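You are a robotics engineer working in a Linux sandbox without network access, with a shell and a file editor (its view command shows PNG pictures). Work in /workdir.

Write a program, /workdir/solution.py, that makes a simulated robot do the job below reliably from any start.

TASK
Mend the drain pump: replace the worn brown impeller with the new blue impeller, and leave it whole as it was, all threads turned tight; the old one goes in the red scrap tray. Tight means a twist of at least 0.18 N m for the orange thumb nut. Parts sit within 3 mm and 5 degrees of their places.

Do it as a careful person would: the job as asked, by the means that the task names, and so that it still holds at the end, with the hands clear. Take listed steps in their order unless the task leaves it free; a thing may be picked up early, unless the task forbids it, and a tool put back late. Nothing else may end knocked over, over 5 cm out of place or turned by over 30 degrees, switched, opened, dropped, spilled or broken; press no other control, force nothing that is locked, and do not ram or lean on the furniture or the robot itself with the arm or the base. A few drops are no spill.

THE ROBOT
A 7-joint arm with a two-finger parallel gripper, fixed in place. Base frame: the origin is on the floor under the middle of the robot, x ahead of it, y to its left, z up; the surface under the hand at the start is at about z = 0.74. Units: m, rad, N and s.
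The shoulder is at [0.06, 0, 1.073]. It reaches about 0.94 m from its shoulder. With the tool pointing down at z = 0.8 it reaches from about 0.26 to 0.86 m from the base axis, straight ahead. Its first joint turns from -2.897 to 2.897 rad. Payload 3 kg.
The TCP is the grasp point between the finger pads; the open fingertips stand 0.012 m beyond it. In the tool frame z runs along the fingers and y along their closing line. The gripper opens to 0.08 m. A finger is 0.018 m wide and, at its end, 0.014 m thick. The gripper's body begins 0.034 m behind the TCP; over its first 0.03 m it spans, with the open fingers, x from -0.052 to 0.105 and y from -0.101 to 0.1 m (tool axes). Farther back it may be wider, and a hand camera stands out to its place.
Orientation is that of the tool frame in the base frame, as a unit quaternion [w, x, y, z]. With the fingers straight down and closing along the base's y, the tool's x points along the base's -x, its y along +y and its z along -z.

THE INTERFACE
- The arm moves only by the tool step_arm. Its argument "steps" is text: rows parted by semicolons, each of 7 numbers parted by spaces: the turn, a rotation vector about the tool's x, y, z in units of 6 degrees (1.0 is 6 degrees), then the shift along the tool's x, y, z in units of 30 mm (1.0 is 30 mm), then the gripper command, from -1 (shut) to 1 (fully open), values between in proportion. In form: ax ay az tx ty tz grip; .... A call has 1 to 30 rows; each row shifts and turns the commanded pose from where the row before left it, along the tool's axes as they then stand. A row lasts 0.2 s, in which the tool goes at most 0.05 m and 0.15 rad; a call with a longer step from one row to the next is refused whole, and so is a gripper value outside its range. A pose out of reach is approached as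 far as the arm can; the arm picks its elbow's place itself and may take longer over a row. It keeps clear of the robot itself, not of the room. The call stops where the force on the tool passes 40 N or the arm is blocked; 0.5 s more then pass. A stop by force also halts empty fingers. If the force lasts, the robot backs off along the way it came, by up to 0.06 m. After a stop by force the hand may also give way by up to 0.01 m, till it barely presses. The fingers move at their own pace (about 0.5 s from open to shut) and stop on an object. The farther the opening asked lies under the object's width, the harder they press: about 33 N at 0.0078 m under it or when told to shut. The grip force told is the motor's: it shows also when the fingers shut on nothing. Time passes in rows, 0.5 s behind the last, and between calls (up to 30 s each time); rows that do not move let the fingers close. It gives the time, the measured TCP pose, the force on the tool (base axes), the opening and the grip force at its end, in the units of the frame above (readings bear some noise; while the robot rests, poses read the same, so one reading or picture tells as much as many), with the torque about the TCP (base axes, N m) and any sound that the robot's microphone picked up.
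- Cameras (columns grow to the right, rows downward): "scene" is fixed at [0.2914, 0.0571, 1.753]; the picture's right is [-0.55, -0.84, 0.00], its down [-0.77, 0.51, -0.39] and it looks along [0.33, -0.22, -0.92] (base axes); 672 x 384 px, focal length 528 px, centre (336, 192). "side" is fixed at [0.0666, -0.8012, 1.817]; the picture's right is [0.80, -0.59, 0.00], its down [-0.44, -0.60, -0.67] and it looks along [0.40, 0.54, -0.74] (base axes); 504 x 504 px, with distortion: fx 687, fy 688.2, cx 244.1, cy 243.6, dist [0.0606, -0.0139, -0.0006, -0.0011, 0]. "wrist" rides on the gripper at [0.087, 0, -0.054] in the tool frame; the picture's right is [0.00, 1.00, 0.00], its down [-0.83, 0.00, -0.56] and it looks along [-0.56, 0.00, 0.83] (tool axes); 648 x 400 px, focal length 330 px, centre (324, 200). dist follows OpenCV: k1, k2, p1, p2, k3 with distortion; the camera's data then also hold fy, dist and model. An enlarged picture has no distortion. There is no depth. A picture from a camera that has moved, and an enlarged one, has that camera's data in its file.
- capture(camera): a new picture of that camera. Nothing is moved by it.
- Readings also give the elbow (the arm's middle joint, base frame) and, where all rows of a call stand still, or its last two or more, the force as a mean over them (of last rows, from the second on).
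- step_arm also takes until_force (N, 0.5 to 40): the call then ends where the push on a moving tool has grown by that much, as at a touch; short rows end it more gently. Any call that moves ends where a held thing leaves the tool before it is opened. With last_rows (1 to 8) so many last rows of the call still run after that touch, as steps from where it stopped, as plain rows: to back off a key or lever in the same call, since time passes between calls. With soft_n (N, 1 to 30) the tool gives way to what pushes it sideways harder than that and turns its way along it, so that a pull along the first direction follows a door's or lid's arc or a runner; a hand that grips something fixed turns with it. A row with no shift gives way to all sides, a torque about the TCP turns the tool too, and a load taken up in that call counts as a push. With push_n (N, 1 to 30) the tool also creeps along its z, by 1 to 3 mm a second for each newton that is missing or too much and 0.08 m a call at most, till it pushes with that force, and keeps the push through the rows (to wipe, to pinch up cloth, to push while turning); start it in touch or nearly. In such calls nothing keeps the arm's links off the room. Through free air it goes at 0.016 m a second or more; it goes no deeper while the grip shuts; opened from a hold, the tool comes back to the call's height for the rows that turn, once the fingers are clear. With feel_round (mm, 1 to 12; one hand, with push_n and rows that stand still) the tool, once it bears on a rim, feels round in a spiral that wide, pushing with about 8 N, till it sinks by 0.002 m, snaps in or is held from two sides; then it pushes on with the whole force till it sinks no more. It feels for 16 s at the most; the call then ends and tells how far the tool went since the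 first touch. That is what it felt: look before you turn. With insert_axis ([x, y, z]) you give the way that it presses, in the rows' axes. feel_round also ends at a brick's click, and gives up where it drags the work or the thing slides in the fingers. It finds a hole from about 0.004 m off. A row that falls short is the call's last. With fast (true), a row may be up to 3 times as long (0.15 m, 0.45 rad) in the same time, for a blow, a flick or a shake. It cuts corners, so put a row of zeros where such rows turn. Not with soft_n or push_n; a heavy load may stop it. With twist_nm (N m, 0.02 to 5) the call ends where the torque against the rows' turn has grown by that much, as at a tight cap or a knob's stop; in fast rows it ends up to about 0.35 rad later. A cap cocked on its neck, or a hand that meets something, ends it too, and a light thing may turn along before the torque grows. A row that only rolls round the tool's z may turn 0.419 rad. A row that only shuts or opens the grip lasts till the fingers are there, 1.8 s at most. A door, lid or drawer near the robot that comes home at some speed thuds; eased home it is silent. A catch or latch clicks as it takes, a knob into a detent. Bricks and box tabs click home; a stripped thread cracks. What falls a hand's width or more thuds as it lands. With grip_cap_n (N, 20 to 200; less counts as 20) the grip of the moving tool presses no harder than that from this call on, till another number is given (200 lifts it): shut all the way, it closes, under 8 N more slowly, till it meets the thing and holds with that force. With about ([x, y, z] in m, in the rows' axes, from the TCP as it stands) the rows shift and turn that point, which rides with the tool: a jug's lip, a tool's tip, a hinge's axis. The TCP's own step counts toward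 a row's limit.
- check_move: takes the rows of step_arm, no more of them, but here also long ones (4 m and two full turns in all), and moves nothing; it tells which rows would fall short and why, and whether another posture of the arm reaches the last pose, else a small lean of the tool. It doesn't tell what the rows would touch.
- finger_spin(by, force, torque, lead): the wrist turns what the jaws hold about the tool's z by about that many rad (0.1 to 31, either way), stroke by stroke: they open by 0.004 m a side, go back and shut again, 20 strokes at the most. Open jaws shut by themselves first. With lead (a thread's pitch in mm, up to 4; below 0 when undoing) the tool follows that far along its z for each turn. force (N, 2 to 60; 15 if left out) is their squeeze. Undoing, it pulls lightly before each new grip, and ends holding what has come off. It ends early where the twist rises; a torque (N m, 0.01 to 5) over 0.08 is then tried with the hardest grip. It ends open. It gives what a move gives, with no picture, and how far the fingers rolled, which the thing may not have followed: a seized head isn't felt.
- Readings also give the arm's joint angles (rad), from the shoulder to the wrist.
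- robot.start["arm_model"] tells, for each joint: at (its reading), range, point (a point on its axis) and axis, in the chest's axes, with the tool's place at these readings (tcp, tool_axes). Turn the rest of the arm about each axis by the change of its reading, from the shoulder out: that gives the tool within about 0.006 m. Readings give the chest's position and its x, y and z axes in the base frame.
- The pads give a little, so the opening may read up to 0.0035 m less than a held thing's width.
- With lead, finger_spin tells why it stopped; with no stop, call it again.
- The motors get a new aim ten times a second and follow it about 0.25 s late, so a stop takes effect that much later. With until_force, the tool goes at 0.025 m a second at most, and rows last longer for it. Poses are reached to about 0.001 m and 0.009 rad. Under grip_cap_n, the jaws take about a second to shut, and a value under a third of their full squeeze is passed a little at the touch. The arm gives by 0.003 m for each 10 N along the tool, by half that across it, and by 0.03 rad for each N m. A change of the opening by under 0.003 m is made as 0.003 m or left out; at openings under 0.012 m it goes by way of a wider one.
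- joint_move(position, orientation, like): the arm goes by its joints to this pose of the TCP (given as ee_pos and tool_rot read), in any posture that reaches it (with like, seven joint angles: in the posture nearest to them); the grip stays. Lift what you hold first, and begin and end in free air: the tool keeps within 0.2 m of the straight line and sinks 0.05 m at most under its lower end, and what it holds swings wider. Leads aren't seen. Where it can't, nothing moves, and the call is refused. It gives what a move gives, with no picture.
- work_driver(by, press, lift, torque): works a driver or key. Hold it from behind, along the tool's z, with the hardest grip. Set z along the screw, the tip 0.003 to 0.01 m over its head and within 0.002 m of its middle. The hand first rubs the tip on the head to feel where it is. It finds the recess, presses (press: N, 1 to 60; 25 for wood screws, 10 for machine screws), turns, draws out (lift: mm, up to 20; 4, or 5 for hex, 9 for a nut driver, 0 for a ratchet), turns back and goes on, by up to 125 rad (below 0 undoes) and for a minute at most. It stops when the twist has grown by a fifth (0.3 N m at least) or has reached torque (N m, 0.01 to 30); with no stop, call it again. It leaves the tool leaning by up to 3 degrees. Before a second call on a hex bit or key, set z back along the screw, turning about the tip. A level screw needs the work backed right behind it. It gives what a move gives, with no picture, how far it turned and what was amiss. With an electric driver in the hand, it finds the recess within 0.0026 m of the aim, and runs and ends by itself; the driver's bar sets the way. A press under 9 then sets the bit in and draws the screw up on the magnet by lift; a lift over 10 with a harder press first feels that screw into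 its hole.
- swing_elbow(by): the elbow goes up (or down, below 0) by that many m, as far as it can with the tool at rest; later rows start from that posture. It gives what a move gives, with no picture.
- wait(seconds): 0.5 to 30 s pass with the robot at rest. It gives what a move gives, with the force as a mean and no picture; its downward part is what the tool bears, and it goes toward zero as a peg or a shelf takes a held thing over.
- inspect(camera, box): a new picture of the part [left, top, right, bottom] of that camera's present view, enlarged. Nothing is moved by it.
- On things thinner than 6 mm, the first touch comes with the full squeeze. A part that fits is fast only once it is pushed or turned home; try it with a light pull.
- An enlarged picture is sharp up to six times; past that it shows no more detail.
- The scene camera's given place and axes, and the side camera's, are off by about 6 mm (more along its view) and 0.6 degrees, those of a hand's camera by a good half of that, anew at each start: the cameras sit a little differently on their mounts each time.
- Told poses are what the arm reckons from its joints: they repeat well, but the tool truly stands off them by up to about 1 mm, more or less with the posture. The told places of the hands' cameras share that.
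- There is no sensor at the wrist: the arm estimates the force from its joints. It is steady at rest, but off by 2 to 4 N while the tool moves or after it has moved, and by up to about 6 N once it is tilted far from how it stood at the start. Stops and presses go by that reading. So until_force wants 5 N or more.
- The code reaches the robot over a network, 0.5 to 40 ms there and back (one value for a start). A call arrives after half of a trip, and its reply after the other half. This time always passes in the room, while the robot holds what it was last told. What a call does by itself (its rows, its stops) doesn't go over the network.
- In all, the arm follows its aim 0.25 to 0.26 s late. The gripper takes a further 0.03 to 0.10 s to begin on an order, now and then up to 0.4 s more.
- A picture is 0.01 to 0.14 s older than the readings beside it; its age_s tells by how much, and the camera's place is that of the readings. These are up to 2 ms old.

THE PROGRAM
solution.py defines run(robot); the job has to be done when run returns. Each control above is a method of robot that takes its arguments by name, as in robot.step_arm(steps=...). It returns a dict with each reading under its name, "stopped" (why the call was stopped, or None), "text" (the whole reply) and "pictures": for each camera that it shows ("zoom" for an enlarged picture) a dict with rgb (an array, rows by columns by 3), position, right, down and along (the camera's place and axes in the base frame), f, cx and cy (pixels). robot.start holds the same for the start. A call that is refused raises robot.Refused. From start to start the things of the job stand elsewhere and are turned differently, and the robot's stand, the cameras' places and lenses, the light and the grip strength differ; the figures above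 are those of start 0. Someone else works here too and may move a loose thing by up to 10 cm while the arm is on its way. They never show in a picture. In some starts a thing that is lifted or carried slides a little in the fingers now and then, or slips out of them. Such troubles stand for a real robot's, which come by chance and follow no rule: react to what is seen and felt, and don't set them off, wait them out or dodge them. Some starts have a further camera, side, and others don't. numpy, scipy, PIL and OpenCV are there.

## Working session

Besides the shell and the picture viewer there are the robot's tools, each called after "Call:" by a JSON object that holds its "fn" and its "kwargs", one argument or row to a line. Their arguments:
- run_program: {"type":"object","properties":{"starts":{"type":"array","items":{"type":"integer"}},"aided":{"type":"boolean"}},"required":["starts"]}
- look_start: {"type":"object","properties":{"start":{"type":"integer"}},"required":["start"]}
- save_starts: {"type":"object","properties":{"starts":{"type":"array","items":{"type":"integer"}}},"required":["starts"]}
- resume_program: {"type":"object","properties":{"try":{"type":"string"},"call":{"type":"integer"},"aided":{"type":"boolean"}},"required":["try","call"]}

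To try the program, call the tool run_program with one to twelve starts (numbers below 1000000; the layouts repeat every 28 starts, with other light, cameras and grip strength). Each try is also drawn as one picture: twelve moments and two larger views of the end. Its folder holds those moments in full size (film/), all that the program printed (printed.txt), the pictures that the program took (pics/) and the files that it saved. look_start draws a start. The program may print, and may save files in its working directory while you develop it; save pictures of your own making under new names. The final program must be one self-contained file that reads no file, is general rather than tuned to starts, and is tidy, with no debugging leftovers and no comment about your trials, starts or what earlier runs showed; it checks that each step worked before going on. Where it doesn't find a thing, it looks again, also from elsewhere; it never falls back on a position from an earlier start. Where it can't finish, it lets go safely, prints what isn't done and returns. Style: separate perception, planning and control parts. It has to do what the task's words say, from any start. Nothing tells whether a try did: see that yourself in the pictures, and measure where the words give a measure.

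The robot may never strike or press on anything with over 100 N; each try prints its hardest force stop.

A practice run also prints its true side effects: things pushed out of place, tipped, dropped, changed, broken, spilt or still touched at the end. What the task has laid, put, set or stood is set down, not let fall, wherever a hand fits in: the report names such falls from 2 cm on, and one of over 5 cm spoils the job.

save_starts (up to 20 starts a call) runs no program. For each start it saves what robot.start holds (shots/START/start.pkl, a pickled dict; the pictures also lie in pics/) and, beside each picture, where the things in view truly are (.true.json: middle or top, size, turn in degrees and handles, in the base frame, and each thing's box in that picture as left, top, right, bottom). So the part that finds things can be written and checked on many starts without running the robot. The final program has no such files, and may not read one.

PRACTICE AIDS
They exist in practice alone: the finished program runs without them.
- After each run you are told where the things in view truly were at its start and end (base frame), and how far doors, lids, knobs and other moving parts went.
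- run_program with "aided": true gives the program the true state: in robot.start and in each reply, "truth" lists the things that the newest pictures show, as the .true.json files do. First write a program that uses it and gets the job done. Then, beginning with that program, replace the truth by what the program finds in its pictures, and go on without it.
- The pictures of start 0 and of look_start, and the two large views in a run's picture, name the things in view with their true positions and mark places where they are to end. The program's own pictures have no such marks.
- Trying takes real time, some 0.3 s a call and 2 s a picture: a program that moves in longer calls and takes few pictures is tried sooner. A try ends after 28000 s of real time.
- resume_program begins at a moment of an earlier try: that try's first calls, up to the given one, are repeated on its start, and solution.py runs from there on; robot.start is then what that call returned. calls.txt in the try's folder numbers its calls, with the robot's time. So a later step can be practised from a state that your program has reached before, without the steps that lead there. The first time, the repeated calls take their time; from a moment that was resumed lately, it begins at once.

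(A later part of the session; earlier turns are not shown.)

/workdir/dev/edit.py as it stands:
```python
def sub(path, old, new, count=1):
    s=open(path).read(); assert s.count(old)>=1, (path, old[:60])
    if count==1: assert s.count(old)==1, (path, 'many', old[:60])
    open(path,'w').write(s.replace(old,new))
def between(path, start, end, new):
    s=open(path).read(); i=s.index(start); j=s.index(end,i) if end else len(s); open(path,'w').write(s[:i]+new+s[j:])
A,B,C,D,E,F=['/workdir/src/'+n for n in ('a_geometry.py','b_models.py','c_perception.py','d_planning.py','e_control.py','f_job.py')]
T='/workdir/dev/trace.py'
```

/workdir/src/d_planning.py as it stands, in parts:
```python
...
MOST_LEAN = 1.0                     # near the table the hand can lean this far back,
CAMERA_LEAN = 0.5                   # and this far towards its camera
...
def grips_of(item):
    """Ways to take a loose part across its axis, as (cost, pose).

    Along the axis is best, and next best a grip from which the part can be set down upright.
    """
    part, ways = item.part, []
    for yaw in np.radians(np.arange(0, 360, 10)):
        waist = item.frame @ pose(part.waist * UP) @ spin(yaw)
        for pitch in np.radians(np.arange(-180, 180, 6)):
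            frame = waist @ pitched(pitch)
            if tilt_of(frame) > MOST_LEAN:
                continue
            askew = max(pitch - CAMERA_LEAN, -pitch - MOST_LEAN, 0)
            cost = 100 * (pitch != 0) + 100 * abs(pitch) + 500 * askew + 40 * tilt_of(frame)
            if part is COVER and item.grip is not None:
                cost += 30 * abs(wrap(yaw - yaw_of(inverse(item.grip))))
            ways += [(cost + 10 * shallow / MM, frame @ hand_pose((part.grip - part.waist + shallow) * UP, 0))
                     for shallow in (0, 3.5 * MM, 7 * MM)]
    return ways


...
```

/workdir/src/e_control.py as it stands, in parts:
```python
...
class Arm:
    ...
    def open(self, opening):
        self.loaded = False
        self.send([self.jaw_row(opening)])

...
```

```bash
cd /workdir && cat dev/trace.py dev/inject.py build.sh
```

```text
# ---- development tracing (not part of the final program) ----
import pickle as _pk, time as _tm, traceback as _tb
_log = open('log.txt', 'w'); _S = dict(n=0, t=0.0, truth=[], views=[], depth=0, call=0)
def _p(*a):
    _log.write('%6.1f c%d ' % (_S['t'], _S['call']) + ' '.join(str(x) for x in a) + '\n'); _log.flush()
def _f(F):
    return '[%.1f %.1f %.1f y%.1f t%.1f]' % (*(origin(F) * 1000), np.degrees(bearing(F[:3, 0])), np.degrees(tilt_of(F)))
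class _Robot:
    def __init__(s, r): s.r = r; s.start = r.start; s.Refused = r.Refused
    def __getattr__(s, name):
        def call(**k):
            out = getattr(s.r, name)(**k); _S['call'] += 1; _S['t'] = out.get('t', _S['t'])
            if _S['call'] == 1: _p('KEYS', list(out))
            if name in ('step_arm', 'swing_elbow', 'wait'):
                snd = [l for l in out['text'].split('\n') if 'heard' in l.lower() or 'short' in l]
                aside = np.cross(ray(heading(np.array(out['ee_pos']))), np.subtract(out['elbow'], SHOULDER))[2]
                _p('    arm', k['steps'].count(';') + 1 if 'steps' in k else name, {a: b for a, b in k.items() if a != 'steps'} or '', out['ee_pos'], 'F', out['ft_force'], 'Mz', out['moment'][2], 'gap', out['finger_gap'], out['grip_force'], 'q7', out['joint angles'][6], 'el %.2f' % aside, 'STOP ' + out['stopped'][:70] if out['stopped'] else '', *snd)
            if k.get('feel_round'): _p('FEEL', out['stopped'], '|', out['text'][:400].replace('\n', ' / '))
            if out.get('truth'): _S['truth'] = out['truth']
            return out
        return call
_look = Eyes.look
def _look2(self, *a):
    v = _look(self, *a); v.n = _S['call']; w = _S['job'].work
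    _S['views'].append(dict(n=v.n, told=v.told, frame=v.frame, f=v.focal, centre=v.centre, wood=v.wood, hand=self.arm.pose, gap=self.arm.gap, truth=_S['truth'], fits=[], pump=w.pump, tray=w.tray, items=[(i.part.name, i.seat, i.fitted, i.frame, i.grip if i is w.held else None, i.height) for i in w.items]))
    cv2.imwrite('v%d.jpg' % v.n, v.rgb[:, :, ::-1].astype(np.uint8), [cv2.IMWRITE_JPEG_QUALITY, 97, cv2.IMWRITE_JPEG_SAMPLING_FACTOR, cv2.IMWRITE_JPEG_SAMPLING_FACTOR_444])
    _p('   look', v.n, 'f%.0f' % v.focal); return v
Eyes.look = _look2
def _wrapfit(name):
    g = globals()[name]
    def h(view, model, *a, **k):
        t = _tm.process_time(); r = g(view, model, *a, **k)
        what = model.name if isinstance(model, Part) else len(model)
        _p('   ', name, what, 'none' if r is None else '%s e%.2f c%.2f' % (_f(r.frame), r.edges, r.colour), '%.1fs' % (_tm.process_time() - t))
        if r is not None and _S['views']: _S['views'][-1]['fits'].append((name, what, r.frame))
        return r
    globals()[name] = h
for _n in ('spot_pump', 'track', 'on_support', 'on_seat', 'in_any_pose'):
    if _n in globals(): _wrapfit(_n)
def _truth(item):
    key = {'thumb nut': 'nut', 'cover': 'cover', 'seal ring': 'seal', 'worn impeller': 'brown', 'new impeller': 'blue imp', 'pump': 'pump body'}[item]
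    return [(t['centre'], t['yaw'], t['tilt']) for t in _S['truth'] if key in t['name'] and 'centre' in t]
def _wrapsee(name):
    g = globals()[name]
    def h(work, view, *a):
        before = a[0].frame if name == 'see_between_fingers' else None
        r = g(work, view, *a); item = a[0] if a else work.held
        if name == 'see_anywhere': pass
        if name == 'see_load':
            G = item.grip; _p('   LOAD', item.name, r, np.round(apply(G, item.part.grip * UP) * 1000, 2), 'tilt', np.round(np.degrees(G[:2, 2]), 1), _truth(item.name) if item.part is not NUT else '')
        if name == 'see_pump': _p('   PUMP', r, _f(work.pump), _truth('pump'))
        if name == 'see_seated': _p('   SEAT', item.name, r, round(item.height * 1000, 2), _truth(item.name))
        if name == 'see_between_fingers':
            f = judge(view, item.part.solids, item.frame, work.surroundings(item)); _p('   BETWEEN', item.name, r, np.round((origin(item.frame) - origin(before)) * 1000, 2), 'e%.2f c%.2f' % (f.edges, f.colour))
        return r
    globals()[name] = h
for _n in ('see_load', 'see_pump', 'see_seated', 'see_between_fingers'): _wrapsee(_n)
def _wrapjob(name):
    g = getattr(Repair, name)
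    def h(self, *a, **k):
        _S['job'] = self; w = self.work; item = next((x for x in a if isinstance(x, Item)), w.held)
        if name != 'locate' or not (item.fitted or item.frame is not None): _p('>', name, item.name if item else '')
        try: r = g(self, *a, **k)
        except Setback as e:
            if not hasattr(e, 'said'): e.said = 1; _p('!! SETBACK in', name, e, _truth(item.name) if item else '')
            raise
        if name == 'holds_twist': _p('TWIST', r)
        if name == 'examine': _p('EXAMINE', item.name, r, _f(item.frame) if r else '', _truth(item.name))
        if name == 'survey':
            C = self.eyes.correction; _p('CAL', np.round(origin(C) * 1000, 2), np.round(np.degrees(rotvec_of(C[:3, :3])), 2), 'wood', np.round(self.eyes.wood, 2), 'pump', _f(w.pump), 'tray', None if w.tray is None else _f(w.tray), 'spare', None if w.spare.frame is None else _f(w.spare.frame))
            cv2.imwrite('bench.png', self.bench.bare.reshape(self.bench.shape)[::-1, ::-1].astype(np.uint8) * 255)
        return r
    setattr(Repair, name, h)
for _n in 'survey find_pump locate examine search_afield hold_straight find_tray reach_fitted reach_loose lift unscrew set_down park scrap insert fit run_down tighten holds_twist fasten check_scrap back_off withdraw'.split(): _wrapjob(_n)
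_run = run
def run(robot):
    try: _run(_Robot(robot))
    except Exception:
        _p('!! CRASH', _tb.format_exc()); raise
    finally:
        _pk.dump(_S['views'], open('views.pkl', 'wb')); _p('END cpu %.0f' % _tm.process_time())

_clearest = Bench.clearest
def _clearest2(self, ways, opening, *a):
    t = _tm.process_time(); h = _clearest(self, ways, opening, *a)
    _p('   PLAN', round(opening, 3), None if h is None else ('at', np.round(origin(h), 4), 'lean %.0f wrist %.1f cost %.0f' % (np.degrees(lean_angle(h)), wrist_turn(h), next(c for c, x in ways if x is h))), '%.1fs' % (_tm.process_time() - t)); return h
Bench.clearest = _clearest2

# ---- practice only: made-up slips over the pump and aiming errors ----
_I = dict(rng=None, at=None, left=3)
_lift = Repair.lift
def _lift2(self, item):
    rng = _I['rng']; _I['at'] = None; was = item.fitted
    _lift(self, item)
    chance = {'thumb nut': DROP_NUT, 'cover': DROP_COVER, 'seal ring': DROP_RING}.get(item.name, DROP_IMP)
    if _I['left'] and not getattr(item, 'dropped', 0) and rng.random() < chance:
        _I['at'] = (was, origin(self.work.seat(item)), rng.uniform(0.005, 0.09), item)
Repair.lift = _lift2
_step = Arm.step
def _step2(self, rows, **o):
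    if self.loaded and _I['at'] and not o:
        away, seat, d, item = _I['at']; P = self.pose
        for i, row in enumerate(rows):
            Q = P @ pose(row[3:6] * 0.03, turn(row[:3] * np.radians(6)))
            a, b = flat_distance(origin(P), seat), flat_distance(origin(Q), seat); P = Q
            if item is _S['job'].work.held and P[2, 3] > 0.9 and abs(a - b) > 0.004 and (a <= d + 0.02 < b if away else a > d + 0.04 >= b):
                _I['at'] = None; _I['left'] -= 1; item.dropped = 1; _p('!! INJECT drop', item.name, 'away' if away else 'towards', round(d, 3))
                rows = [r.copy() for r in rows[:i + 3]]
                for r in rows[i:]: r[6] = min(1, 2 * (item.part.width + 0.02) / 0.08 - 1)
                last = self.row(); rows += [np.r_[last[:6], rows[-1][6]], last, last]
                break
    return _step(self, rows, **o)
Arm.step = _step2
_aim = Repair.aim
def _aim2(self, item, yaw, height):
    h = _aim(self, item, yaw, height); rng = _I['rng']
    if height < item.part.entry + 0.005 and rng.random() < AIM_ERROR:
        e = rng.uniform(0.0012, 0.0025) * ray(rng.uniform(0, 6.28)); _p('!! INJECT aim', item.name, np.round(e * 1000, 1)); _I['err'] = e; return shifted(h, e)
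    return h
Repair.aim = _aim2
_lower = Arm.lower
def _lower2(self, hand, *a, **k):
    e = _I.pop('err', None); return _lower(self, hand if e is None else shifted(hand, e), *a, **k)
Arm.lower = _lower2
_check = Repair.check_scrap
def _check2(self, item):
    if RECHECK and not _I.get('done'):
        _I['done'] = 1
        for nut in self.work.nuts[:2]:
            yaw = self.reach_nut(nut); _p('RECHECK'); self.holds_twist(yaw); self.arm.send(self.arm.roll_back(yaw)); self.arm.rise()
    _check(self, item)
Repair.check_scrap = _check2
_run2 = run
def run(robot):
    _I['rng'] = np.random.default_rng(int(abs(robot.start['pictures']['scene']['position'][0]) * 1e7) + SEED); _run2(robot)
#!/bin/bash
# ./build.sh [dev ["PARAMS python line"]]
cd /workdir; cat src/[a-f]_*.py > solution.py
[ "$1" = dev ] && cat dev/trace.py >> solution.py
[ -n "$2" ] && { echo "$2" >> solution.py; cat dev/inject.py >> solution.py; }
python3 -m py_compile solution.py && wc -l solution.py
```

```bash
cd /workdir && python3 - <<'E'
exec(open('/workdir/dev/edit.py').read())
sub(D,"askew = max(pitch - CAMERA_LEAN, -pitch - MOST_LEAN, 0)","askew = max(pitch - MOST_LEAN, -pitch - CAMERA_LEAN, 0)")
E
python3 /tmp/a.py
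```

```text
19 [0.88 0.07 0.74] (np.float64(11.45915590255878), -0.5251485247731624) 0.13426470756530762
19 [0.9  0.07 0.74] (np.float64(17.188733853866534), -0.34561414925764167) 0.13587236404418945
19 [0.91 0.07 0.74] (np.float64(22.918311805174067), -0.3417474727830192) 0.14205574989318848
9 [0.53 0.72 0.74] (np.float64(22.91831180517407), -0.7309886086696258) 0.14077544212341309
9 [0.53 0.73 0.74] (np.float64(25.783100780827766), -0.7306192829905376) 0.14370417594909668
9 [0.54 0.73 0.74] (np.float64(28.647889756481412), -0.7302565262271021) 0.14507699012756348
thumb nut 0 lean 0 wrist -0.4 z 0.7582 grip tilt 0.0 -> lean 0 part tilt 0 0.3s
thumb nut 46 lean 46 wrist -2.1 z 0.7595 grip tilt -0.0 -> lean 0 part tilt 0 0.3s
thumb nut 90 lean 42 wrist -2.1 z 0.7578 grip tilt -48.0 -> lean 23 part tilt 25 0.4s
thumb nut 180 lean 24 wrist -0.4 z 0.7580 grip tilt 156.0 -> lean 49 part tilt 107 0.4s
seal ring 0 lean 0 wrist -0.4 z 0.7607 grip tilt 0.0 -> lean 0 part tilt 0 0.3s
seal ring 90 lean 54 wrist -2.1 z 0.7747 grip tilt -36.0 -> lean 26 part tilt 10 0.3s
seal ring 180 lean 24 wrist -0.4 z 0.7602 grip tilt 156.0 -> lean 57 part tilt 99 0.4s
new impeller 0 lean 0 wrist -0.4 z 0.7757 grip tilt 0.0 -> lean 0 part tilt 0 0.3s
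new impeller 114 lean 48 wrist -2.1 z 0.7605 grip tilt -66.0 -> lean 37 part tilt 29 0.3s
cover 0 lean 0 wrist -0.4 z 0.7662 grip tilt 0.0 -> lean 0 part tilt 0 0.2s
cover 140 None 0.8s
```

```bash
cd /workdir && ./build.sh dev "SEED=1; DROP_NUT=0; DROP_COVER=0; DROP_RING=0; DROP_IMP=0; AIM_ERROR=.25; RECHECK=True"
```

```text
2001 solution.py
```

Call:
{"fn": "run_program", "kwargs": {
  "starts": [0,1,3,8,9,14,18,19,23,25,6,13],
  "aided": true
}}

```text
start 0: the program crashed; ended at 70 s after 49 calls; force stops 0; side effects: none; picture: runs/015_start0/film.png
truly, at the start (base frame, m): pump body middle [0.57, -0.104, 0.79], turned -123.0 degrees; blue impeller middle [0.632, 0.212, 0.761], turned 21.0 degrees; seal ring middle [0.57, -0.104, 0.819], turned -123.0 degrees; pump cover middle [0.581, -0.111, 0.846], turned -123.0 degrees; orange thumb nut middle [0.613, -0.132, 0.84], turned -123.0 degrees; orange thumb nut middle [0.572, -0.052, 0.84], turned -123.0 degrees; orange thumb nut middle [0.523, -0.128, 0.84], turned -123.0 degrees; scrap top [0.632, -0.363, 0.744], turned -113.0 degrees
truly, at the end (base frame, m): pump body middle [0.57, -0.104, 0.79], turned -123.0 degrees; blue impeller middle [0.632, 0.212, 0.761], turned 21.0 degrees; seal ring middle [0.57, -0.104, 0.819], turned -123.0 degrees; pump cover middle [0.581, -0.111, 0.846], turned -123.0 degrees; orange thumb nut middle [0.613, -0.132, 0.84], turned -123.0 degrees; orange thumb nut middle [0.572, -0.052, 0.84], turned -123.0 degrees; orange thumb nut middle [0.523, -0.128, 0.84], turned -123.0 degrees; worn brown impeller middle [0.57, -0.104, 0.815], turned -123.0 degrees; scrap top [0.632, -0.363, 0.744], turned -113.0 degrees; red scrap tray middle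 [0.632, -0.363, 0.754], turned -113.0 degrees; pump leaflet middle [0.884, -0.081, 0.873], turned -98.0 degrees; spares tray middle [0.597, 0.213, 0.748], turned -96.0 degrees; yellow t-shirt middle [0.868, -0.47, 0.776], its own corners (two of the hem, then the upper outer ends) [[0.789, -0.475, 0.745], [0.861, -0.467, 0.745], [0.917, -0.569, 0.745], [0.813, -0.393, 0.745]], the middle of its top edge [0.952, -0.493, 0.749], 20% lying open; blue washing tub middle [0.865, -0.48, 0.782], turned -90.0 degrees
Traceback (most recent call last):
  File "solution.py", line 2001, in run
    _I['rng'] = np.random.default_rng(int(abs(robot.start['pictures']['scene']['position'][0]) * 1e7) + SEED); _run2(robot)
                                                                                                               ~~~~~^^^^^^^
  File "solution.py", line 1942, in run
    try: _run(_Robot(robot))
         ~~~~^^^^^^^^^^^^^^^
  File "solution.py", line 1857, in run
    trouble = repair.persist(step, arguments)
  File "solution.py", line 1838, in persist
    step(*arguments)
    ~~~~^^^^^^^^^^^^
  File "solution.py", line 1928, in h
    try: r = g(self, *a, **k)
             ~^^^^^^^^^^^^^^^
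  File "solution.py", line 1662, in park
    self.hold(item)
    ~~~~~~~~~^^^^^^
  File "solution.py", line 1603, in hold
    self.unscrew(item)
    ~~~~~~~~~~~~^^^^^^
  File "solution.py", line 1928, in h
    try: r = g(self, *a, **k)
             ~^^^^^^^^^^^^^^^
  File "solution.py", line 1746, in unscrew
    yaw = self.reach_nut(nut)
  File "solution.py", line 1727, in reach_nut
    self.reach_fitted(nut, yaw)
    ~~~~~~~~~~~~~~~~~^^^^^^^^^^
  File "solution.py", line 1928, in h
    try: r = g(self, *a, **k)
             ~^^^^^^^^^^^^^^^
  File "solution.py", line 1549, in reach_fitted
    if not see_between_fingers(work, self.eyes.look(), item):
           ~~~~~~~~~~~~~~~~~~~^^^^^^^^^^^^^^^^^^^^^^^^^^^^^^
  File "solution.py", line 1919, in h
    f = judge(view, item.part.solids, item.frame, work.surroundings(item)); _p('   BETWEEN', item.name, r, np.round((origin(item.frame) - origin(before)) * 1000, 2), 'e%.2f c%.2f' % (f.edges, f.colour))
  File "solution.py", line 612, in judge
    for view in views:
                ^^^^^
TypeError: 'View' object is not iterable

start 1: the program crashed; ended at 71 s after 48 calls; force stops 0; side effects: none; picture: runs/015_start1/film.png
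truly, at the start (base frame, m): pump body middle [0.35, 0.605, 0.79], turned -21.0 degrees; blue impeller middle [-0.022, 0.642, 0.761], turned 28.0 degrees; pump cover middle [0.355, 0.617, 0.846], turned -21.0 degrees; orange thumb nut middle [0.369, 0.653, 0.84], turned -21.0 degrees; orange thumb nut middle [0.298, 0.597, 0.84], turned -21.0 degrees; orange thumb nut middle [0.382, 0.564, 0.84], turned -21.0 degrees; scrap top [0.592, 0.667, 0.744], turned 10.0 degrees
truly, at the end (base frame, m): pump body middle [0.35, 0.605, 0.79], turned -21.0 degrees; blue impeller middle [-0.022, 0.642, 0.761], turned 28.0 degrees; pump cover middle [0.355, 0.617, 0.846], turned -21.0 degrees; orange thumb nut middle [0.369, 0.653, 0.84], turned -21.0 degrees; orange thumb nut middle [0.298, 0.597, 0.84], turned -21.0 degrees; orange thumb nut middle [0.382, 0.564, 0.84], turned -21.0 degrees; worn brown impeller middle [0.35, 0.605, 0.815], turned -21.0 degrees; scrap top [0.592, 0.667, 0.744], turned 10.0 degrees; red scrap tray middle [0.592, 0.667, 0.754], turned 10.0 degrees; pump leaflet middle [0.271, 0.93, 0.873], turned 0.0 degrees; spares tray middle [-0.018, 0.671, 0.748], turned 18.0 degrees; yellow t-shirt middle [0.671, 0.918, 0.776], its own corners (two of the hem, then the upper outer ends) [[0.675, 0.839, 0.745], [0.667, 0.911, 0.745], [0.769, 0.967, 0.745], [0.594, 0.863, 0.745]], the middle of its top edge [0.694, 1.002, 0.749], 20% lying open; blue washing tub middle [0.68, 0.915, 0.782], turned 0.0 degrees
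Traceback (most recent call last):
  File "solution.py", line 2001, in run
    _I['rng'] = np.random.default_rng(int(abs(robot.start['pictures']['scene']['position'][0]) * 1e7) + SEED); _run2(robot)
                                                                                                               ~~~~~^^^^^^^
  File "solution.py", line 1942, in run
    try: _run(_Robot(robot))
         ~~~~^^^^^^^^^^^^^^^
  File "solution.py", line 1857, in run
    trouble = repair.persist(step, arguments)
  File "solution.py", line 1838, in persist
    step(*arguments)
    ~~~~^^^^^^^^^^^^
  File "solution.py", line 1928, in h
    try: r = g(self, *a, **k)
             ~^^^^^^^^^^^^^^^
  File "solution.py", line 1662, in park
    self.hold(item)
    ~~~~~~~~~^^^^^^
  File "solution.py", line 1603, in hold
    self.unscrew(item)
    ~~~~~~~~~~~~^^^^^^
  File "solution.py", line 1928, in h
    try: r = g(self, *a, **k)
             ~^^^^^^^^^^^^^^^
  File "solution.py", line 1746, in unscrew
    yaw = self.reach_nut(nut)
  File "solution.py", line 1727, in reach_nut
    self.reach_fitted(nut, yaw)
    ~~~~~~~~~~~~~~~~~^^^^^^^^^^
  File "solution.py", line 1928, in h
    try: r = g(self, *a, **k)
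             ~^^^^^^^^^^^^^^^
  File "solution.py", line 1549, in reach_fitted
    if not see_between_fingers(work, self.eyes.look(), item):
           ~~~~~~~~~~~~~~~~~~~^^^^^^^^^^^^^^^^^^^^^^^^^^^^^^
  File "solution.py", line 1919, in h
    f = judge(view, item.part.solids, item.frame, work.surroundings(item)); _p('   BETWEEN', item.name, r, np.round((origin(item.frame) - origin(before)) * 1000, 2), 'e%.2f c%.2f' % (f.edges, f.colour))
  File "solution.py", line 612, in judge
    for view in views:
                ^^^^^
TypeError: 'View' object is not iterable

start 3: the program crashed; ended at 64 s after 48 calls; force stops 0; side effects: none; picture: runs/015_start3/film.png
truly, at the start (base frame, m): pump body middle [0.179, 0.614, 0.79], turned 54.0 degrees; blue impeller middle [-0.173, 0.724, 0.761], turned -165.0 degrees; seal ring middle [0.179, 0.614, 0.819], turned 54.0 degrees; pump cover middle [0.168, 0.622, 0.846], turned 54.0 degrees; orange thumb nut middle [0.137, 0.645, 0.84], turned 54.0 degrees; orange thumb nut middle [0.173, 0.562, 0.84], turned 54.0 degrees; orange thumb nut middle [0.226, 0.635, 0.84], turned 54.0 degrees; scrap top [0.412, 0.723, 0.744], turned 6.0 degrees
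truly, at the end (base frame, m): pump body middle [0.179, 0.614, 0.79], turned 54.0 degrees; blue impeller middle [-0.173, 0.724, 0.761], turned -165.0 degrees; seal ring middle [0.179, 0.614, 0.819], turned 54.0 degrees; pump cover middle [0.168, 0.622, 0.846], turned 54.0 degrees; orange thumb nut middle [0.137, 0.645, 0.84], turned 54.0 degrees; orange thumb nut middle [0.173, 0.562, 0.84], turned 54.0 degrees; orange thumb nut middle [0.226, 0.635, 0.84], turned 54.0 degrees; worn brown impeller middle [0.179, 0.614, 0.815], turned 54.0 degrees; scrap top [0.412, 0.723, 0.744], turned 6.0 degrees; red scrap tray middle [0.412, 0.723, 0.754], turned 6.0 degrees; spares tray middle [-0.162, 0.755, 0.748], turned 10.0 degrees; pump leaflet middle [0.132, 1.013, 0.873], turned 5.0 degrees
Traceback (most recent call last):
  File "solution.py", line 2001, in run
    _I['rng'] = np.random.default_rng(int(abs(robot.start['pictures']['scene']['position'][0]) * 1e7) + SEED); _run2(robot)
                                                                                                               ~~~~~^^^^^^^
  File "solution.py", line 1942, in run
    try: _run(_Robot(robot))
         ~~~~^^^^^^^^^^^^^^^
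  File "solution.py", line 1857, in run
    trouble = repair.persist(step, arguments)
  File "solution.py", line 1838, in persist
    step(*arguments)
    ~~~~^^^^^^^^^^^^
  File "solution.py", line 1928, in h
    try: r = g(self, *a, **k)
             ~^^^^^^^^^^^^^^^
  File "solution.py", line 1662, in park
    self.hold(item)
    ~~~~~~~~~^^^^^^
  File "solution.py", line 1603, in hold
    self.unscrew(item)
    ~~~~~~~~~~~~^^^^^^
  File "solution.py", line 1928, in h
    try: r = g(self, *a, **k)
             ~^^^^^^^^^^^^^^^
  File "solution.py", line 1746, in unscrew
    yaw = self.reach_nut(nut)
  File "solution.py", line 1727, in reach_nut
    self.reach_fitted(nut, yaw)
    ~~~~~~~~~~~~~~~~~^^^^^^^^^^
  File "solution.py", line 1928, in h
    try: r = g(self, *a, **k)
             ~^^^^^^^^^^^^^^^
  File "solution.py", line 1549, in reach_fitted
    if not see_between_fingers(work, self.eyes.look(), item):
           ~~~~~~~~~~~~~~~~~~~^^^^^^^^^^^^^^^^^^^^^^^^^^^^^^
  File "solution.py", line 1919, in h
    f = judge(view, item.part.solids, item.frame, work.surroundings(item)); _p('   BETWEEN', item.name, r, np.round((origin(item.frame) - origin(before)) * 1000, 2), 'e%.2f c%.2f' % (f.edges, f.colour))
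  File "solution.py", line 612, in judge
    for view in views:
                ^^^^^
TypeError: 'View' object is not iterable

start 8: the program crashed; ended at 58 s after 48 calls; force stops 0; side effects: none; picture: runs/015_start8/film.png
truly, at the start (base frame, m): pump body middle [0.229, 0.704, 0.79], turned 40.0 degrees; blue impeller middle [-0.097, 0.763, 0.761], turned 116.0 degrees; seal ring middle [0.229, 0.704, 0.819], turned 40.0 degrees; pump cover middle [0.22, 0.714, 0.846], turned 40.0 degrees; orange thumb nut middle [0.195, 0.743, 0.84], turned 40.0 degrees; orange thumb nut middle [0.211, 0.655, 0.84], turned 40.0 degrees; orange thumb nut middle [0.28, 0.713, 0.84], turned 40.0 degrees; scrap top [0.473, 0.757, 0.744], turned -1.0 degrees
truly, at the end (base frame, m): pump body middle [0.229, 0.704, 0.79], turned 40.0 degrees; blue impeller middle [-0.097, 0.763, 0.761], turned 116.0 degrees; seal ring middle [0.229, 0.704, 0.819], turned 40.0 degrees; pump cover middle [0.22, 0.714, 0.846], turned 40.0 degrees; orange thumb nut middle [0.195, 0.743, 0.84], turned 40.0 degrees; orange thumb nut middle [0.211, 0.655, 0.84], turned 40.0 degrees; orange thumb nut middle [0.28, 0.713, 0.84], turned 40.0 degrees; worn brown impeller middle [0.229, 0.704, 0.815], turned 40.0 degrees; scrap top [0.473, 0.757, 0.744], turned -1.0 degrees; pump leaflet middle [0.171, 0.984, 0.873], turned 10.0 degrees; red scrap tray middle [0.473, 0.757, 0.754], turned -1.0 degrees; spares tray middle [-0.114, 0.739, 0.748], turned -2.0 degrees
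Traceback (most recent call last):
  File "solution.py", line 2001, in run
    _I['rng'] = np.random.default_rng(int(abs(robot.start['pictures']['scene']['position'][0]) * 1e7) + SEED); _run2(robot)
                                                                                                               ~~~~~^^^^^^^
  File "solution.py", line 1942, in run
    try: _run(_Robot(robot))
         ~~~~^^^^^^^^^^^^^^^
  File "solution.py", line 1857, in run
    trouble = repair.persist(step, arguments)
  File "solution.py", line 1838, in persist
    step(*arguments)
    ~~~~^^^^^^^^^^^^
  File "solution.py", line 1928, in h
    try: r = g(self, *a, **k)
             ~^^^^^^^^^^^^^^^
  File "solution.py", line 1662, in park
    self.hold(item)
    ~~~~~~~~~^^^^^^
  File "solution.py", line 1603, in hold
    self.unscrew(item)
    ~~~~~~~~~~~~^^^^^^
  File "solution.py", line 1928, in h
    try: r = g(self, *a, **k)
             ~^^^^^^^^^^^^^^^
  File "solution.py", line 1746, in unscrew
    yaw = self.reach_nut(nut)
  File "solution.py", line 1727, in reach_nut
    self.reach_fitted(nut, yaw)
    ~~~~~~~~~~~~~~~~~^^^^^^^^^^
  File "solution.py", line 1928, in h
    try: r = g(self, *a, **k)
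             ~^^^^^^^^^^^^^^^
  File "solution.py", line 1549, in reach_fitted
    if not see_between_fingers(work, self.eyes.look(), item):
           ~~~~~~~~~~~~~~~~~~~^^^^^^^^^^^^^^^^^^^^^^^^^^^^^^
  File "solution.py", line 1919, in h
    f = judge(view, item.part.solids, item.frame, work.surroundings(item)); _p('   BETWEEN', item.name, r, np.round((origin(item.frame) - origin(before)) * 1000, 2), 'e%.2f c%.2f' % (f.edges, f.colour))
  File "solution.py", line 612, in judge
    for view in views:
                ^^^^^
TypeError: 'View' object is not iterable

start 9: the program crashed; ended at 69 s after 52 calls; force stops 0; side effects: none; picture: runs/015_start9/film.png
truly, at the start (base frame, m): pump body middle [0.185, 0.601, 0.79], turned 26.0 degrees; blue impeller middle [-0.093, 0.688, 0.761], turned 77.0 degrees; seal ring middle [0.185, 0.601, 0.819], turned 26.0 degrees; pump cover middle [0.179, 0.613, 0.846], turned 26.0 degrees; orange thumb nut middle [0.162, 0.648, 0.84], turned 26.0 degrees; orange thumb nut middle [0.156, 0.558, 0.84], turned 26.0 degrees; orange thumb nut middle [0.237, 0.598, 0.84], turned 26.0 degrees; scrap top [0.539, 0.733, 0.744], turned -36.0 degrees; spares tray middle [-0.061, 0.661, 0.748], turned -4.0 degrees
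truly, at the end (base frame, m): pump body middle [0.185, 0.601, 0.79], turned 26.0 degrees; blue impeller middle [-0.093, 0.688, 0.761], turned 77.0 degrees; seal ring middle [0.185, 0.601, 0.819], turned 26.0 degrees; pump cover middle [0.179, 0.613, 0.846], turned 26.0 degrees; orange thumb nut middle [0.162, 0.648, 0.84], turned 26.0 degrees; orange thumb nut middle [0.156, 0.558, 0.84], turned 26.0 degrees; orange thumb nut middle [0.237, 0.598, 0.84], turned 26.0 degrees; worn brown impeller middle [0.185, 0.601, 0.815], turned 26.0 degrees; scrap top [0.539, 0.733, 0.744], turned -36.0 degrees; spares tray middle [-0.061, 0.661, 0.748], turned -4.0 degrees; pump leaflet middle [0.172, 1.001, 0.873], turned -4.0 degrees; red scrap tray middle [0.539, 0.733, 0.754], turned -36.0 degrees
Traceback (most recent call last):
  File "solution.py", line 2001, in run
    _I['rng'] = np.random.default_rng(int(abs(robot.start['pictures']['scene']['position'][0]) * 1e7) + SEED); _run2(robot)
                                                                                                               ~~~~~^^^^^^^
  File "solution.py", line 1942, in run
    try: _run(_Robot(robot))
         ~~~~^^^^^^^^^^^^^^^
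  File "solution.py", line 1857, in run
    trouble = repair.persist(step, arguments)
  File "solution.py", line 1838, in persist
    step(*arguments)
    ~~~~^^^^^^^^^^^^
  File "solution.py", line 1928, in h
    try: r = g(self, *a, **k)
             ~^^^^^^^^^^^^^^^
  File "solution.py", line 1662, in park
    self.hold(item)
    ~~~~~~~~~^^^^^^
  File "solution.py", line 1603, in hold
    self.unscrew(item)
    ~~~~~~~~~~~~^^^^^^
  File "solution.py", line 1928, in h
    try: r = g(self, *a, **k)
             ~^^^^^^^^^^^^^^^
  File "solution.py", line 1746, in unscrew
    yaw = self.reach_nut(nut)
  File "solution.py", line 1727, in reach_nut
    self.reach_fitted(nut, yaw)
    ~~~~~~~~~~~~~~~~~^^^^^^^^^^
  File "solution.py", line 1928, in h
    try: r = g(self, *a, **k)
             ~^^^^^^^^^^^^^^^
  File "solution.py", line 1549, in reach_fitted
    if not see_between_fingers(work, self.eyes.look(), item):
           ~~~~~~~~~~~~~~~~~~~^^^^^^^^^^^^^^^^^^^^^^^^^^^^^^
  File "solution.py", line 1919, in h
    f = judge(view, item.part.solids, item.frame, work.surroundings(item)); _p('   BETWEEN', item.name, r, np.round((origin(item.frame) - origin(before)) * 1000, 2), 'e%.2f c%.2f' % (f.edges, f.colour))
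  File "solution.py", line 612, in judge
    for view in views:
                ^^^^^
TypeError: 'View' object is not iterable

start 14: the program crashed; ended at 63 s after 48 calls; force stops 0; side effects: none; picture: runs/015_start14/film.png
truly, at the start (base frame, m): pump body middle [0.097, 0.746, 0.79], turned -11.0 degrees; blue impeller middle [-0.141, 0.742, 0.761], turned -13.0 degrees; pump cover middle [0.1, 0.759, 0.846], turned -11.0 degrees; orange thumb nut middle [0.108, 0.797, 0.84], turned -11.0 degrees; orange thumb nut middle [0.048, 0.729, 0.84], turned -11.0 degrees; orange thumb nut middle [0.136, 0.711, 0.84], turned -11.0 degrees; scrap top [0.486, 0.666, 0.744], turned 22.0 degrees; red scrap tray middle [0.486, 0.666, 0.754], turned 22.0 degrees
truly, at the end (base frame, m): pump body middle [0.097, 0.746, 0.79], turned -11.0 degrees; blue impeller middle [-0.141, 0.742, 0.761], turned -13.0 degrees; seal ring middle [0.097, 0.746, 0.819], turned -11.0 degrees; pump cover middle [0.1, 0.759, 0.846], turned -11.0 degrees; orange thumb nut middle [0.108, 0.797, 0.84], turned -11.0 degrees; orange thumb nut middle [0.048, 0.729, 0.84], turned -11.0 degrees; orange thumb nut middle [0.136, 0.711, 0.84], turned -11.0 degrees; worn brown impeller middle [0.097, 0.746, 0.815], turned -11.0 degrees; scrap top [0.486, 0.666, 0.744], turned 22.0 degrees; pump leaflet middle [0.152, 1.002, 0.873], turned -2.0 degrees; spares tray middle [-0.11, 0.737, 0.748], turned 6.0 degrees; red scrap tray middle [0.486, 0.666, 0.754], turned 22.0 degrees; folded blue t-shirt middle [-0.285, 0.985, 0.771], turned 1.0 degrees
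Traceback (most recent call last):
  File "solution.py", line 2001, in run
    _I['rng'] = np.random.default_rng(int(abs(robot.start['pictures']['scene']['position'][0]) * 1e7) + SEED); _run2(robot)
                                                                                                               ~~~~~^^^^^^^
  File "solution.py", line 1942, in run
    try: _run(_Robot(robot))
         ~~~~^^^^^^^^^^^^^^^
  File "solution.py", line 1857, in run
    trouble = repair.persist(step, arguments)
  File "solution.py", line 1838, in persist
    step(*arguments)
    ~~~~^^^^^^^^^^^^
  File "solution.py", line 1928, in h
    try: r = g(self, *a, **k)
             ~^^^^^^^^^^^^^^^
  File "solution.py", line 1662, in park
    self.hold(item)
    ~~~~~~~~~^^^^^^
  File "solution.py", line 1603, in hold
    self.unscrew(item)
    ~~~~~~~~~~~~^^^^^^
  File "solution.py", line 1928, in h
    try: r = g(self, *a, **k)
             ~^^^^^^^^^^^^^^^
  File "solution.py", line 1746, in unscrew
    yaw = self.reach_nut(nut)
  File "solution.py", line 1727, in reach_nut
    self.reach_fitted(nut, yaw)
    ~~~~~~~~~~~~~~~~~^^^^^^^^^^
  File "solution.py", line 1928, in h
    try: r = g(self, *a, **k)
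             ~^^^^^^^^^^^^^^^
  File "solution.py", line 1549, in reach_fitted
    if not see_between_fingers(work, self.eyes.look(), item):
           ~~~~~~~~~~~~~~~~~~~^^^^^^^^^^^^^^^^^^^^^^^^^^^^^^
  File "solution.py", line 1919, in h
    f = judge(view, item.part.solids, item.frame, work.surroundings(item)); _p('   BETWEEN', item.name, r, np.round((origin(item.frame) - origin(before)) * 1000, 2), 'e%.2f c%.2f' % (f.edges, f.colour))
  File "solution.py", line 612, in judge
    for view in views:
                ^^^^^
TypeError: 'View' object is not iterable

start 18: the program crashed; ended at 69 s after 48 calls; force stops 0; side effects: none; picture: runs/015_start18/film.png
truly, at the start (base frame, m): pump body middle [0.639, -0.032, 0.79], turned -82.0 degrees; blue impeller middle [0.638, 0.16, 0.761], turned 77.0 degrees; seal ring middle [0.639, -0.032, 0.819], turned -82.0 degrees; pump cover middle [0.652, -0.03, 0.846], turned -82.0 degrees; orange thumb nut middle [0.69, -0.025, 0.84], turned -82.0 degrees; orange thumb nut middle [0.607, 0.009, 0.84], turned -82.0 degrees; orange thumb nut middle [0.62, -0.081, 0.84], turned -82.0 degrees; worn brown impeller middle [0.639, -0.032, 0.815], turned -82.0 degrees; scrap top [0.606, -0.361, 0.744], turned -107.0 degrees; spares tray middle [0.61, 0.165, 0.748], turned -90.0 degrees
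truly, at the end (base frame, m): pump body middle [0.639, -0.032, 0.79], turned -82.0 degrees; blue impeller middle [0.638, 0.16, 0.761], turned 77.0 degrees; seal ring middle [0.639, -0.032, 0.819], turned -82.0 degrees; pump cover middle [0.652, -0.03, 0.846], turned -82.0 degrees; orange thumb nut middle [0.69, -0.025, 0.84], turned -82.0 degrees; orange thumb nut middle [0.607, 0.009, 0.84], turned -82.0 degrees; orange thumb nut middle [0.62, -0.081, 0.84], turned -82.0 degrees; worn brown impeller middle [0.639, -0.032, 0.815], turned -82.0 degrees; scrap top [0.606, -0.361, 0.744], turned -107.0 degrees; pump leaflet middle [0.898, -0.083, 0.873], turned -85.0 degrees; spares tray middle [0.61, 0.165, 0.748], turned -90.0 degrees; red scrap tray middle [0.606, -0.361, 0.754], turned -107.0 degrees; folded blue t-shirt middle [0.885, 0.335, 0.771], turned -89.0 degrees; folded red t-shirt middle [0.895, 0.339, 0.75], turned -91.0 degrees
Traceback (most recent call last):
  File "solution.py", line 2001, in run
    _I['rng'] = np.random.default_rng(int(abs(robot.start['pictures']['scene']['position'][0]) * 1e7) + SEED); _run2(robot)
                                                                                                               ~~~~~^^^^^^^
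  File "solution.py", line 1942, in run
    try: _run(_Robot(robot))
         ~~~~^^^^^^^^^^^^^^^
  File "solution.py", line 1857, in run
    trouble = repair.persist(step, arguments)
  File "solution.py", line 1838, in persist
    step(*arguments)
    ~~~~^^^^^^^^^^^^
  File "solution.py", line 1928, in h
    try: r = g(self, *a, **k)
             ~^^^^^^^^^^^^^^^
  File "solution.py", line 1662, in park
    self.hold(item)
    ~~~~~~~~~^^^^^^
  File "solution.py", line 1603, in hold
    self.unscrew(item)
    ~~~~~~~~~~~~^^^^^^
  File "solution.py", line 1928, in h
    try: r = g(self, *a, **k)
             ~^^^^^^^^^^^^^^^
  File "solution.py", line 1746, in unscrew
    yaw = self.reach_nut(nut)
  File "solution.py", line 1727, in reach_nut
    self.reach_fitted(nut, yaw)
    ~~~~~~~~~~~~~~~~~^^^^^^^^^^
  File "solution.py", line 1928, in h
    try: r = g(self, *a, **k)
             ~^^^^^^^^^^^^^^^
  File "solution.py", line 1549, in reach_fitted
    if not see_between_fingers(work, self.eyes.look(), item):
           ~~~~~~~~~~~~~~~~~~~^^^^^^^^^^^^^^^^^^^^^^^^^^^^^^
  File "solution.py", line 1919, in h
    f = judge(view, item.part.solids, item.frame, work.surroundings(item)); _p('   BETWEEN', item.name, r, np.round((origin(item.frame) - origin(before)) * 1000, 2), 'e%.2f c%.2f' % (f.edges, f.colour))
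  File "solution.py", line 612, in judge
    for view in views:
                ^^^^^
TypeError: 'View' object is not iterable

start 19: the program crashed; ended at 66 s after 47 calls; force stops 0; side effects: none; picture: runs/015_start19/film.png
truly, at the start (base frame, m): pump body middle [0.67, 0.228, 0.79], turned 24.0 degrees; blue impeller middle [0.447, 0.522, 0.761], turned 68.0 degrees; seal ring middle [0.67, 0.228, 0.819], turned 24.0 degrees; pump cover middle [0.664, 0.24, 0.846], turned 24.0 degrees; orange thumb nut middle [0.648, 0.275, 0.84], turned 24.0 degrees; orange thumb nut middle [0.64, 0.186, 0.84], turned 24.0 degrees; orange thumb nut middle [0.722, 0.223, 0.84], turned 24.0 degrees; worn brown impeller middle [0.67, 0.228, 0.815], turned 24.0 degrees; scrap top [0.914, 0.072, 0.744], turned -35.0 degrees
truly, at the end (base frame, m): pump body middle [0.67, 0.228, 0.79], turned 24.0 degrees; blue impeller middle [0.447, 0.522, 0.761], turned 68.0 degrees; seal ring middle [0.67, 0.228, 0.819], turned 24.0 degrees; pump cover middle [0.664, 0.24, 0.846], turned 24.0 degrees; orange thumb nut middle [0.648, 0.275, 0.84], turned 24.0 degrees; orange thumb nut middle [0.64, 0.186, 0.84], turned 24.0 degrees; orange thumb nut middle [0.722, 0.223, 0.84], turned 24.0 degrees; worn brown impeller middle [0.67, 0.228, 0.815], turned 24.0 degrees; scrap top [0.914, 0.072, 0.744], turned -35.0 degrees; spares tray middle [0.465, 0.485, 0.748], turned -39.0 degrees; pump leaflet middle [0.844, 0.533, 0.873], turned -55.0 degrees; red scrap tray middle [0.914, 0.072, 0.754], turned -35.0 degrees
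Traceback (most recent call last):
  File "solution.py", line 2001, in run
    _I['rng'] = np.random.default_rng(int(abs(robot.start['pictures']['scene']['position'][0]) * 1e7) + SEED); _run2(robot)
                                                                                                               ~~~~~^^^^^^^
  File "solution.py", line 1942, in run
    try: _run(_Robot(robot))
         ~~~~^^^^^^^^^^^^^^^
  File "solution.py", line 1857, in run
    trouble = repair.persist(step, arguments)
  File "solution.py", line 1838, in persist
    step(*arguments)
    ~~~~^^^^^^^^^^^^
  File "solution.py", line 1928, in h
    try: r = g(self, *a, **k)
             ~^^^^^^^^^^^^^^^
  File "solution.py", line 1662, in park
    self.hold(item)
    ~~~~~~~~~^^^^^^
  File "solution.py", line 1603, in hold
    self.unscrew(item)
    ~~~~~~~~~~~~^^^^^^
  File "solution.py", line 1928, in h
    try: r = g(self, *a, **k)
             ~^^^^^^^^^^^^^^^
  File "solution.py", line 1746, in unscrew
    yaw = self.reach_nut(nut)
  File "solution.py", line 1727, in reach_nut
    self.reach_fitted(nut, yaw)
    ~~~~~~~~~~~~~~~~~^^^^^^^^^^
  File "solution.py", line 1928, in h
    try: r = g(self, *a, **k)
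             ~^^^^^^^^^^^^^^^
  File "solution.py", line 1549, in reach_fitted
    if not see_between_fingers(work, self.eyes.look(), item):
           ~~~~~~~~~~~~~~~~~~~^^^^^^^^^^^^^^^^^^^^^^^^^^^^^^
  File "solution.py", line 1919, in h
    f = judge(view, item.part.solids, item.frame, work.surroundings(item)); _p('   BETWEEN', item.name, r, np.round((origin(item.frame) - origin(before)) * 1000, 2), 'e%.2f c%.2f' % (f.edges, f.colour))
  File "solution.py", line 612, in judge
    for view in views:
                ^^^^^
TypeError: 'View' object is not iterable

start 23: the program crashed; ended at 95 s after 48 calls; force stops 0; side effects: none; picture: runs/015_start23/film.png
truly, at the start (base frame, m): pump body middle [0.591, -0.06, 0.79], turned -86.0 degrees; blue impeller middle [0.634, 0.094, 0.761], turned -50.0 degrees; seal ring middle [0.591, -0.06, 0.819], turned -86.0 degrees; pump cover middle [0.604, -0.059, 0.846], turned -86.0 degrees; orange thumb nut middle [0.643, -0.056, 0.84], turned -86.0 degrees; orange thumb nut middle [0.562, -0.016, 0.84], turned -86.0 degrees; orange thumb nut middle [0.568, -0.106, 0.84], turned -86.0 degrees; worn brown impeller middle [0.591, -0.06, 0.815], turned -86.0 degrees; scrap top [0.573, -0.452, 0.744], turned -122.0 degrees; spares tray middle [0.61, 0.115, 0.748], turned -90.0 degrees
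truly, at the end (base frame, m): pump body middle [0.591, -0.06, 0.79], turned -86.0 degrees; blue impeller middle [0.634, 0.094, 0.761], turned -50.0 degrees; seal ring middle [0.591, -0.06, 0.819], turned -86.0 degrees; pump cover middle [0.604, -0.059, 0.846], turned -86.0 degrees; orange thumb nut middle [0.643, -0.056, 0.84], turned -86.0 degrees; orange thumb nut middle [0.562, -0.016, 0.84], turned -86.0 degrees; orange thumb nut middle [0.568, -0.106, 0.84], turned -86.0 degrees; worn brown impeller middle [0.591, -0.06, 0.815], turned -86.0 degrees; scrap top [0.573, -0.452, 0.744], turned -122.0 degrees; spares tray middle [0.61, 0.115, 0.748], turned -90.0 degrees; pump leaflet middle [0.892, -0.145, 0.873], turned -89.0 degrees; red scrap tray middle [0.573, -0.452, 0.754], turned -122.0 degrees; folded blue t-shirt middle [0.885, 0.285, 0.771], turned -89.0 degrees; folded red t-shirt middle [0.895, 0.289, 0.75], turned -91.0 degrees
Traceback (most recent call last):
  File "solution.py", line 2001, in run
    _I['rng'] = np.random.default_rng(int(abs(robot.start['pictures']['scene']['position'][0]) * 1e7) + SEED); _run2(robot)
                                                                                                               ~~~~~^^^^^^^
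  File "solution.py", line 1942, in run
    try: _run(_Robot(robot))
         ~~~~^^^^^^^^^^^^^^^
  File "solution.py", line 1857, in run
    trouble = repair.persist(step, arguments)
  File "solution.py", line 1838, in persist
    step(*arguments)
    ~~~~^^^^^^^^^^^^
  File "solution.py", line 1928, in h
    try: r = g(self, *a, **k)
             ~^^^^^^^^^^^^^^^
  File "solution.py", line 1662, in park
    self.hold(item)
    ~~~~~~~~~^^^^^^
  File "solution.py", line 1603, in hold
    self.unscrew(item)
    ~~~~~~~~~~~~^^^^^^
  File "solution.py", line 1928, in h
    try: r = g(self, *a, **k)
             ~^^^^^^^^^^^^^^^
  File "solution.py", line 1746, in unscrew
    yaw = self.reach_nut(nut)
  File "solution.py", line 1727, in reach_nut
    self.reach_fitted(nut, yaw)
    ~~~~~~~~~~~~~~~~~^^^^^^^^^^
  File "solution.py", line 1928, in h
    try: r = g(self, *a, **k)
             ~^^^^^^^^^^^^^^^
  File "solution.py", line 1549, in reach_fitted
    if not see_between_fingers(work, self.eyes.look(), item):
           ~~~~~~~~~~~~~~~~~~~^^^^^^^^^^^^^^^^^^^^^^^^^^^^^^
  File "solution.py", line 1919, in h
    f = judge(view, item.part.solids, item.frame, work.surroundings(item)); _p('   BETWEEN', item.name, r, np.round((origin(item.frame) - origin(before)) * 1000, 2), 'e%.2f c%.2f' % (f.edges, f.colour))
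  File "solution.py", line 612, in judge
    for view in views:
                ^^^^^
TypeError: 'View' object is not iterable

start 25: the program crashed; ended at 66 s after 48 calls; force stops 0; side effects: none; picture: runs/015_start25/film.png
truly, at the start (base frame, m): pump body middle [0.657, -0.007, 0.79], turned -114.0 degrees; blue impeller middle [0.639, 0.168, 0.761], turned -116.0 degrees; seal ring middle [0.657, -0.007, 0.819], turned -114.0 degrees; pump cover middle [0.669, -0.012, 0.846], turned -114.0 degrees; orange thumb nut middle [0.705, -0.028, 0.84], turned -114.0 degrees; orange thumb nut middle [0.652, 0.045, 0.84], turned -114.0 degrees; orange thumb nut middle [0.615, -0.037, 0.84], turned -114.0 degrees; scrap top [0.595, -0.384, 0.744], turned -104.0 degrees; spares tray middle [0.608, 0.213, 0.748], turned -94.0 degrees
truly, at the end (base frame, m): pump body middle [0.657, -0.007, 0.79], turned -114.0 degrees; blue impeller middle [0.639, 0.168, 0.761], turned -116.0 degrees; seal ring middle [0.657, -0.007, 0.819], turned -114.0 degrees; pump cover middle [0.669, -0.012, 0.846], turned -114.0 degrees; orange thumb nut middle [0.705, -0.028, 0.84], turned -114.0 degrees; orange thumb nut middle [0.652, 0.045, 0.84], turned -114.0 degrees; orange thumb nut middle [0.615, -0.037, 0.84], turned -114.0 degrees; worn brown impeller middle [0.657, -0.007, 0.815], turned -114.0 degrees; scrap top [0.595, -0.384, 0.744], turned -104.0 degrees; pump leaflet middle [0.9, -0.095, 0.873], turned -86.0 degrees; spares tray middle [0.608, 0.213, 0.748], turned -94.0 degrees; red scrap tray middle [0.595, -0.384, 0.754], turned -104.0 degrees
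Traceback (most recent call last):
  File "solution.py", line 2001, in run
    _I['rng'] = np.random.default_rng(int(abs(robot.start['pictures']['scene']['position'][0]) * 1e7) + SEED); _run2(robot)
                                                                                                               ~~~~~^^^^^^^
  File "solution.py", line 1942, in run
    try: _run(_Robot(robot))
         ~~~~^^^^^^^^^^^^^^^
  File "solution.py", line 1857, in run
    trouble = repair.persist(step, arguments)
  File "solution.py", line 1838, in persist
    step(*arguments)
    ~~~~^^^^^^^^^^^^
  File "solution.py", line 1928, in h
    try: r = g(self, *a, **k)
             ~^^^^^^^^^^^^^^^
  File "solution.py", line 1662, in park
    self.hold(item)
    ~~~~~~~~~^^^^^^
  File "solution.py", line 1603, in hold
    self.unscrew(item)
    ~~~~~~~~~~~~^^^^^^
  File "solution.py", line 1928, in h
    try: r = g(self, *a, **k)
             ~^^^^^^^^^^^^^^^
  File "solution.py", line 1746, in unscrew
    yaw = self.reach_nut(nut)
  File "solution.py", line 1727, in reach_nut
    self.reach_fitted(nut, yaw)
    ~~~~~~~~~~~~~~~~~^^^^^^^^^^
  File "solution.py", line 1928, in h
    try: r = g(self, *a, **k)
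             ~^^^^^^^^^^^^^^^
  File "solution.py", line 1549, in reach_fitted
    if not see_between_fingers(work, self.eyes.look(), item):
           ~~~~~~~~~~~~~~~~~~~^^^^^^^^^^^^^^^^^^^^^^^^^^^^^^
  File "solution.py", line 1919, in h
    f = judge(view, item.part.solids, item.frame, work.surroundings(item)); _p('   BETWEEN', item.name, r, np.round((origin(item.frame) - origin(before)) * 1000, 2), 'e%.2f c%.2f' % (f.edges, f.colour))
  File "solution.py", line 612, in judge
    for view in views:
                ^^^^^
TypeError: 'View' object is not iterable

start 6: the program crashed; ended at 65 s after 49 calls; force stops 0; side effects: none; picture: runs/015_start6/film.png
truly, at the start (base frame, m): pump body middle [0.509, -0.223, 0.79], turned -87.0 degrees; blue impeller middle [0.588, 0.021, 0.761], turned 156.0 degrees; seal ring middle [0.509, -0.223, 0.819], turned -87.0 degrees; pump cover middle [0.522, -0.222, 0.846], turned -87.0 degrees; orange thumb nut middle [0.561, -0.22, 0.84], turned -87.0 degrees; orange thumb nut middle [0.481, -0.179, 0.84], turned -87.0 degrees; orange thumb nut middle [0.485, -0.269, 0.84], turned -87.0 degrees; worn brown impeller middle [0.509, -0.223, 0.815], turned -87.0 degrees; scrap top [0.667, -0.463, 0.744], turned -92.0 degrees; spares tray middle [0.596, 0.061, 0.748], turned -91.0 degrees
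truly, at the end (base frame, m): pump body middle [0.509, -0.223, 0.79], turned -87.0 degrees; blue impeller middle [0.588, 0.021, 0.761], turned 156.0 degrees; seal ring middle [0.509, -0.223, 0.819], turned -87.0 degrees; pump cover middle [0.522, -0.222, 0.846], turned -87.0 degrees; orange thumb nut middle [0.561, -0.22, 0.84], turned -87.0 degrees; orange thumb nut middle [0.481, -0.179, 0.84], turned -87.0 degrees; orange thumb nut middle [0.485, -0.269, 0.84], turned -87.0 degrees; worn brown impeller middle [0.509, -0.223, 0.815], turned -87.0 degrees; scrap top [0.667, -0.463, 0.744], turned -92.0 degrees; red scrap tray middle [0.667, -0.463, 0.754], turned -92.0 degrees; spares tray middle [0.596, 0.061, 0.748], turned -91.0 degrees; pump leaflet middle [0.88, -0.235, 0.873], turned -97.0 degrees
Traceback (most recent call last):
  File "solution.py", line 2001, in run
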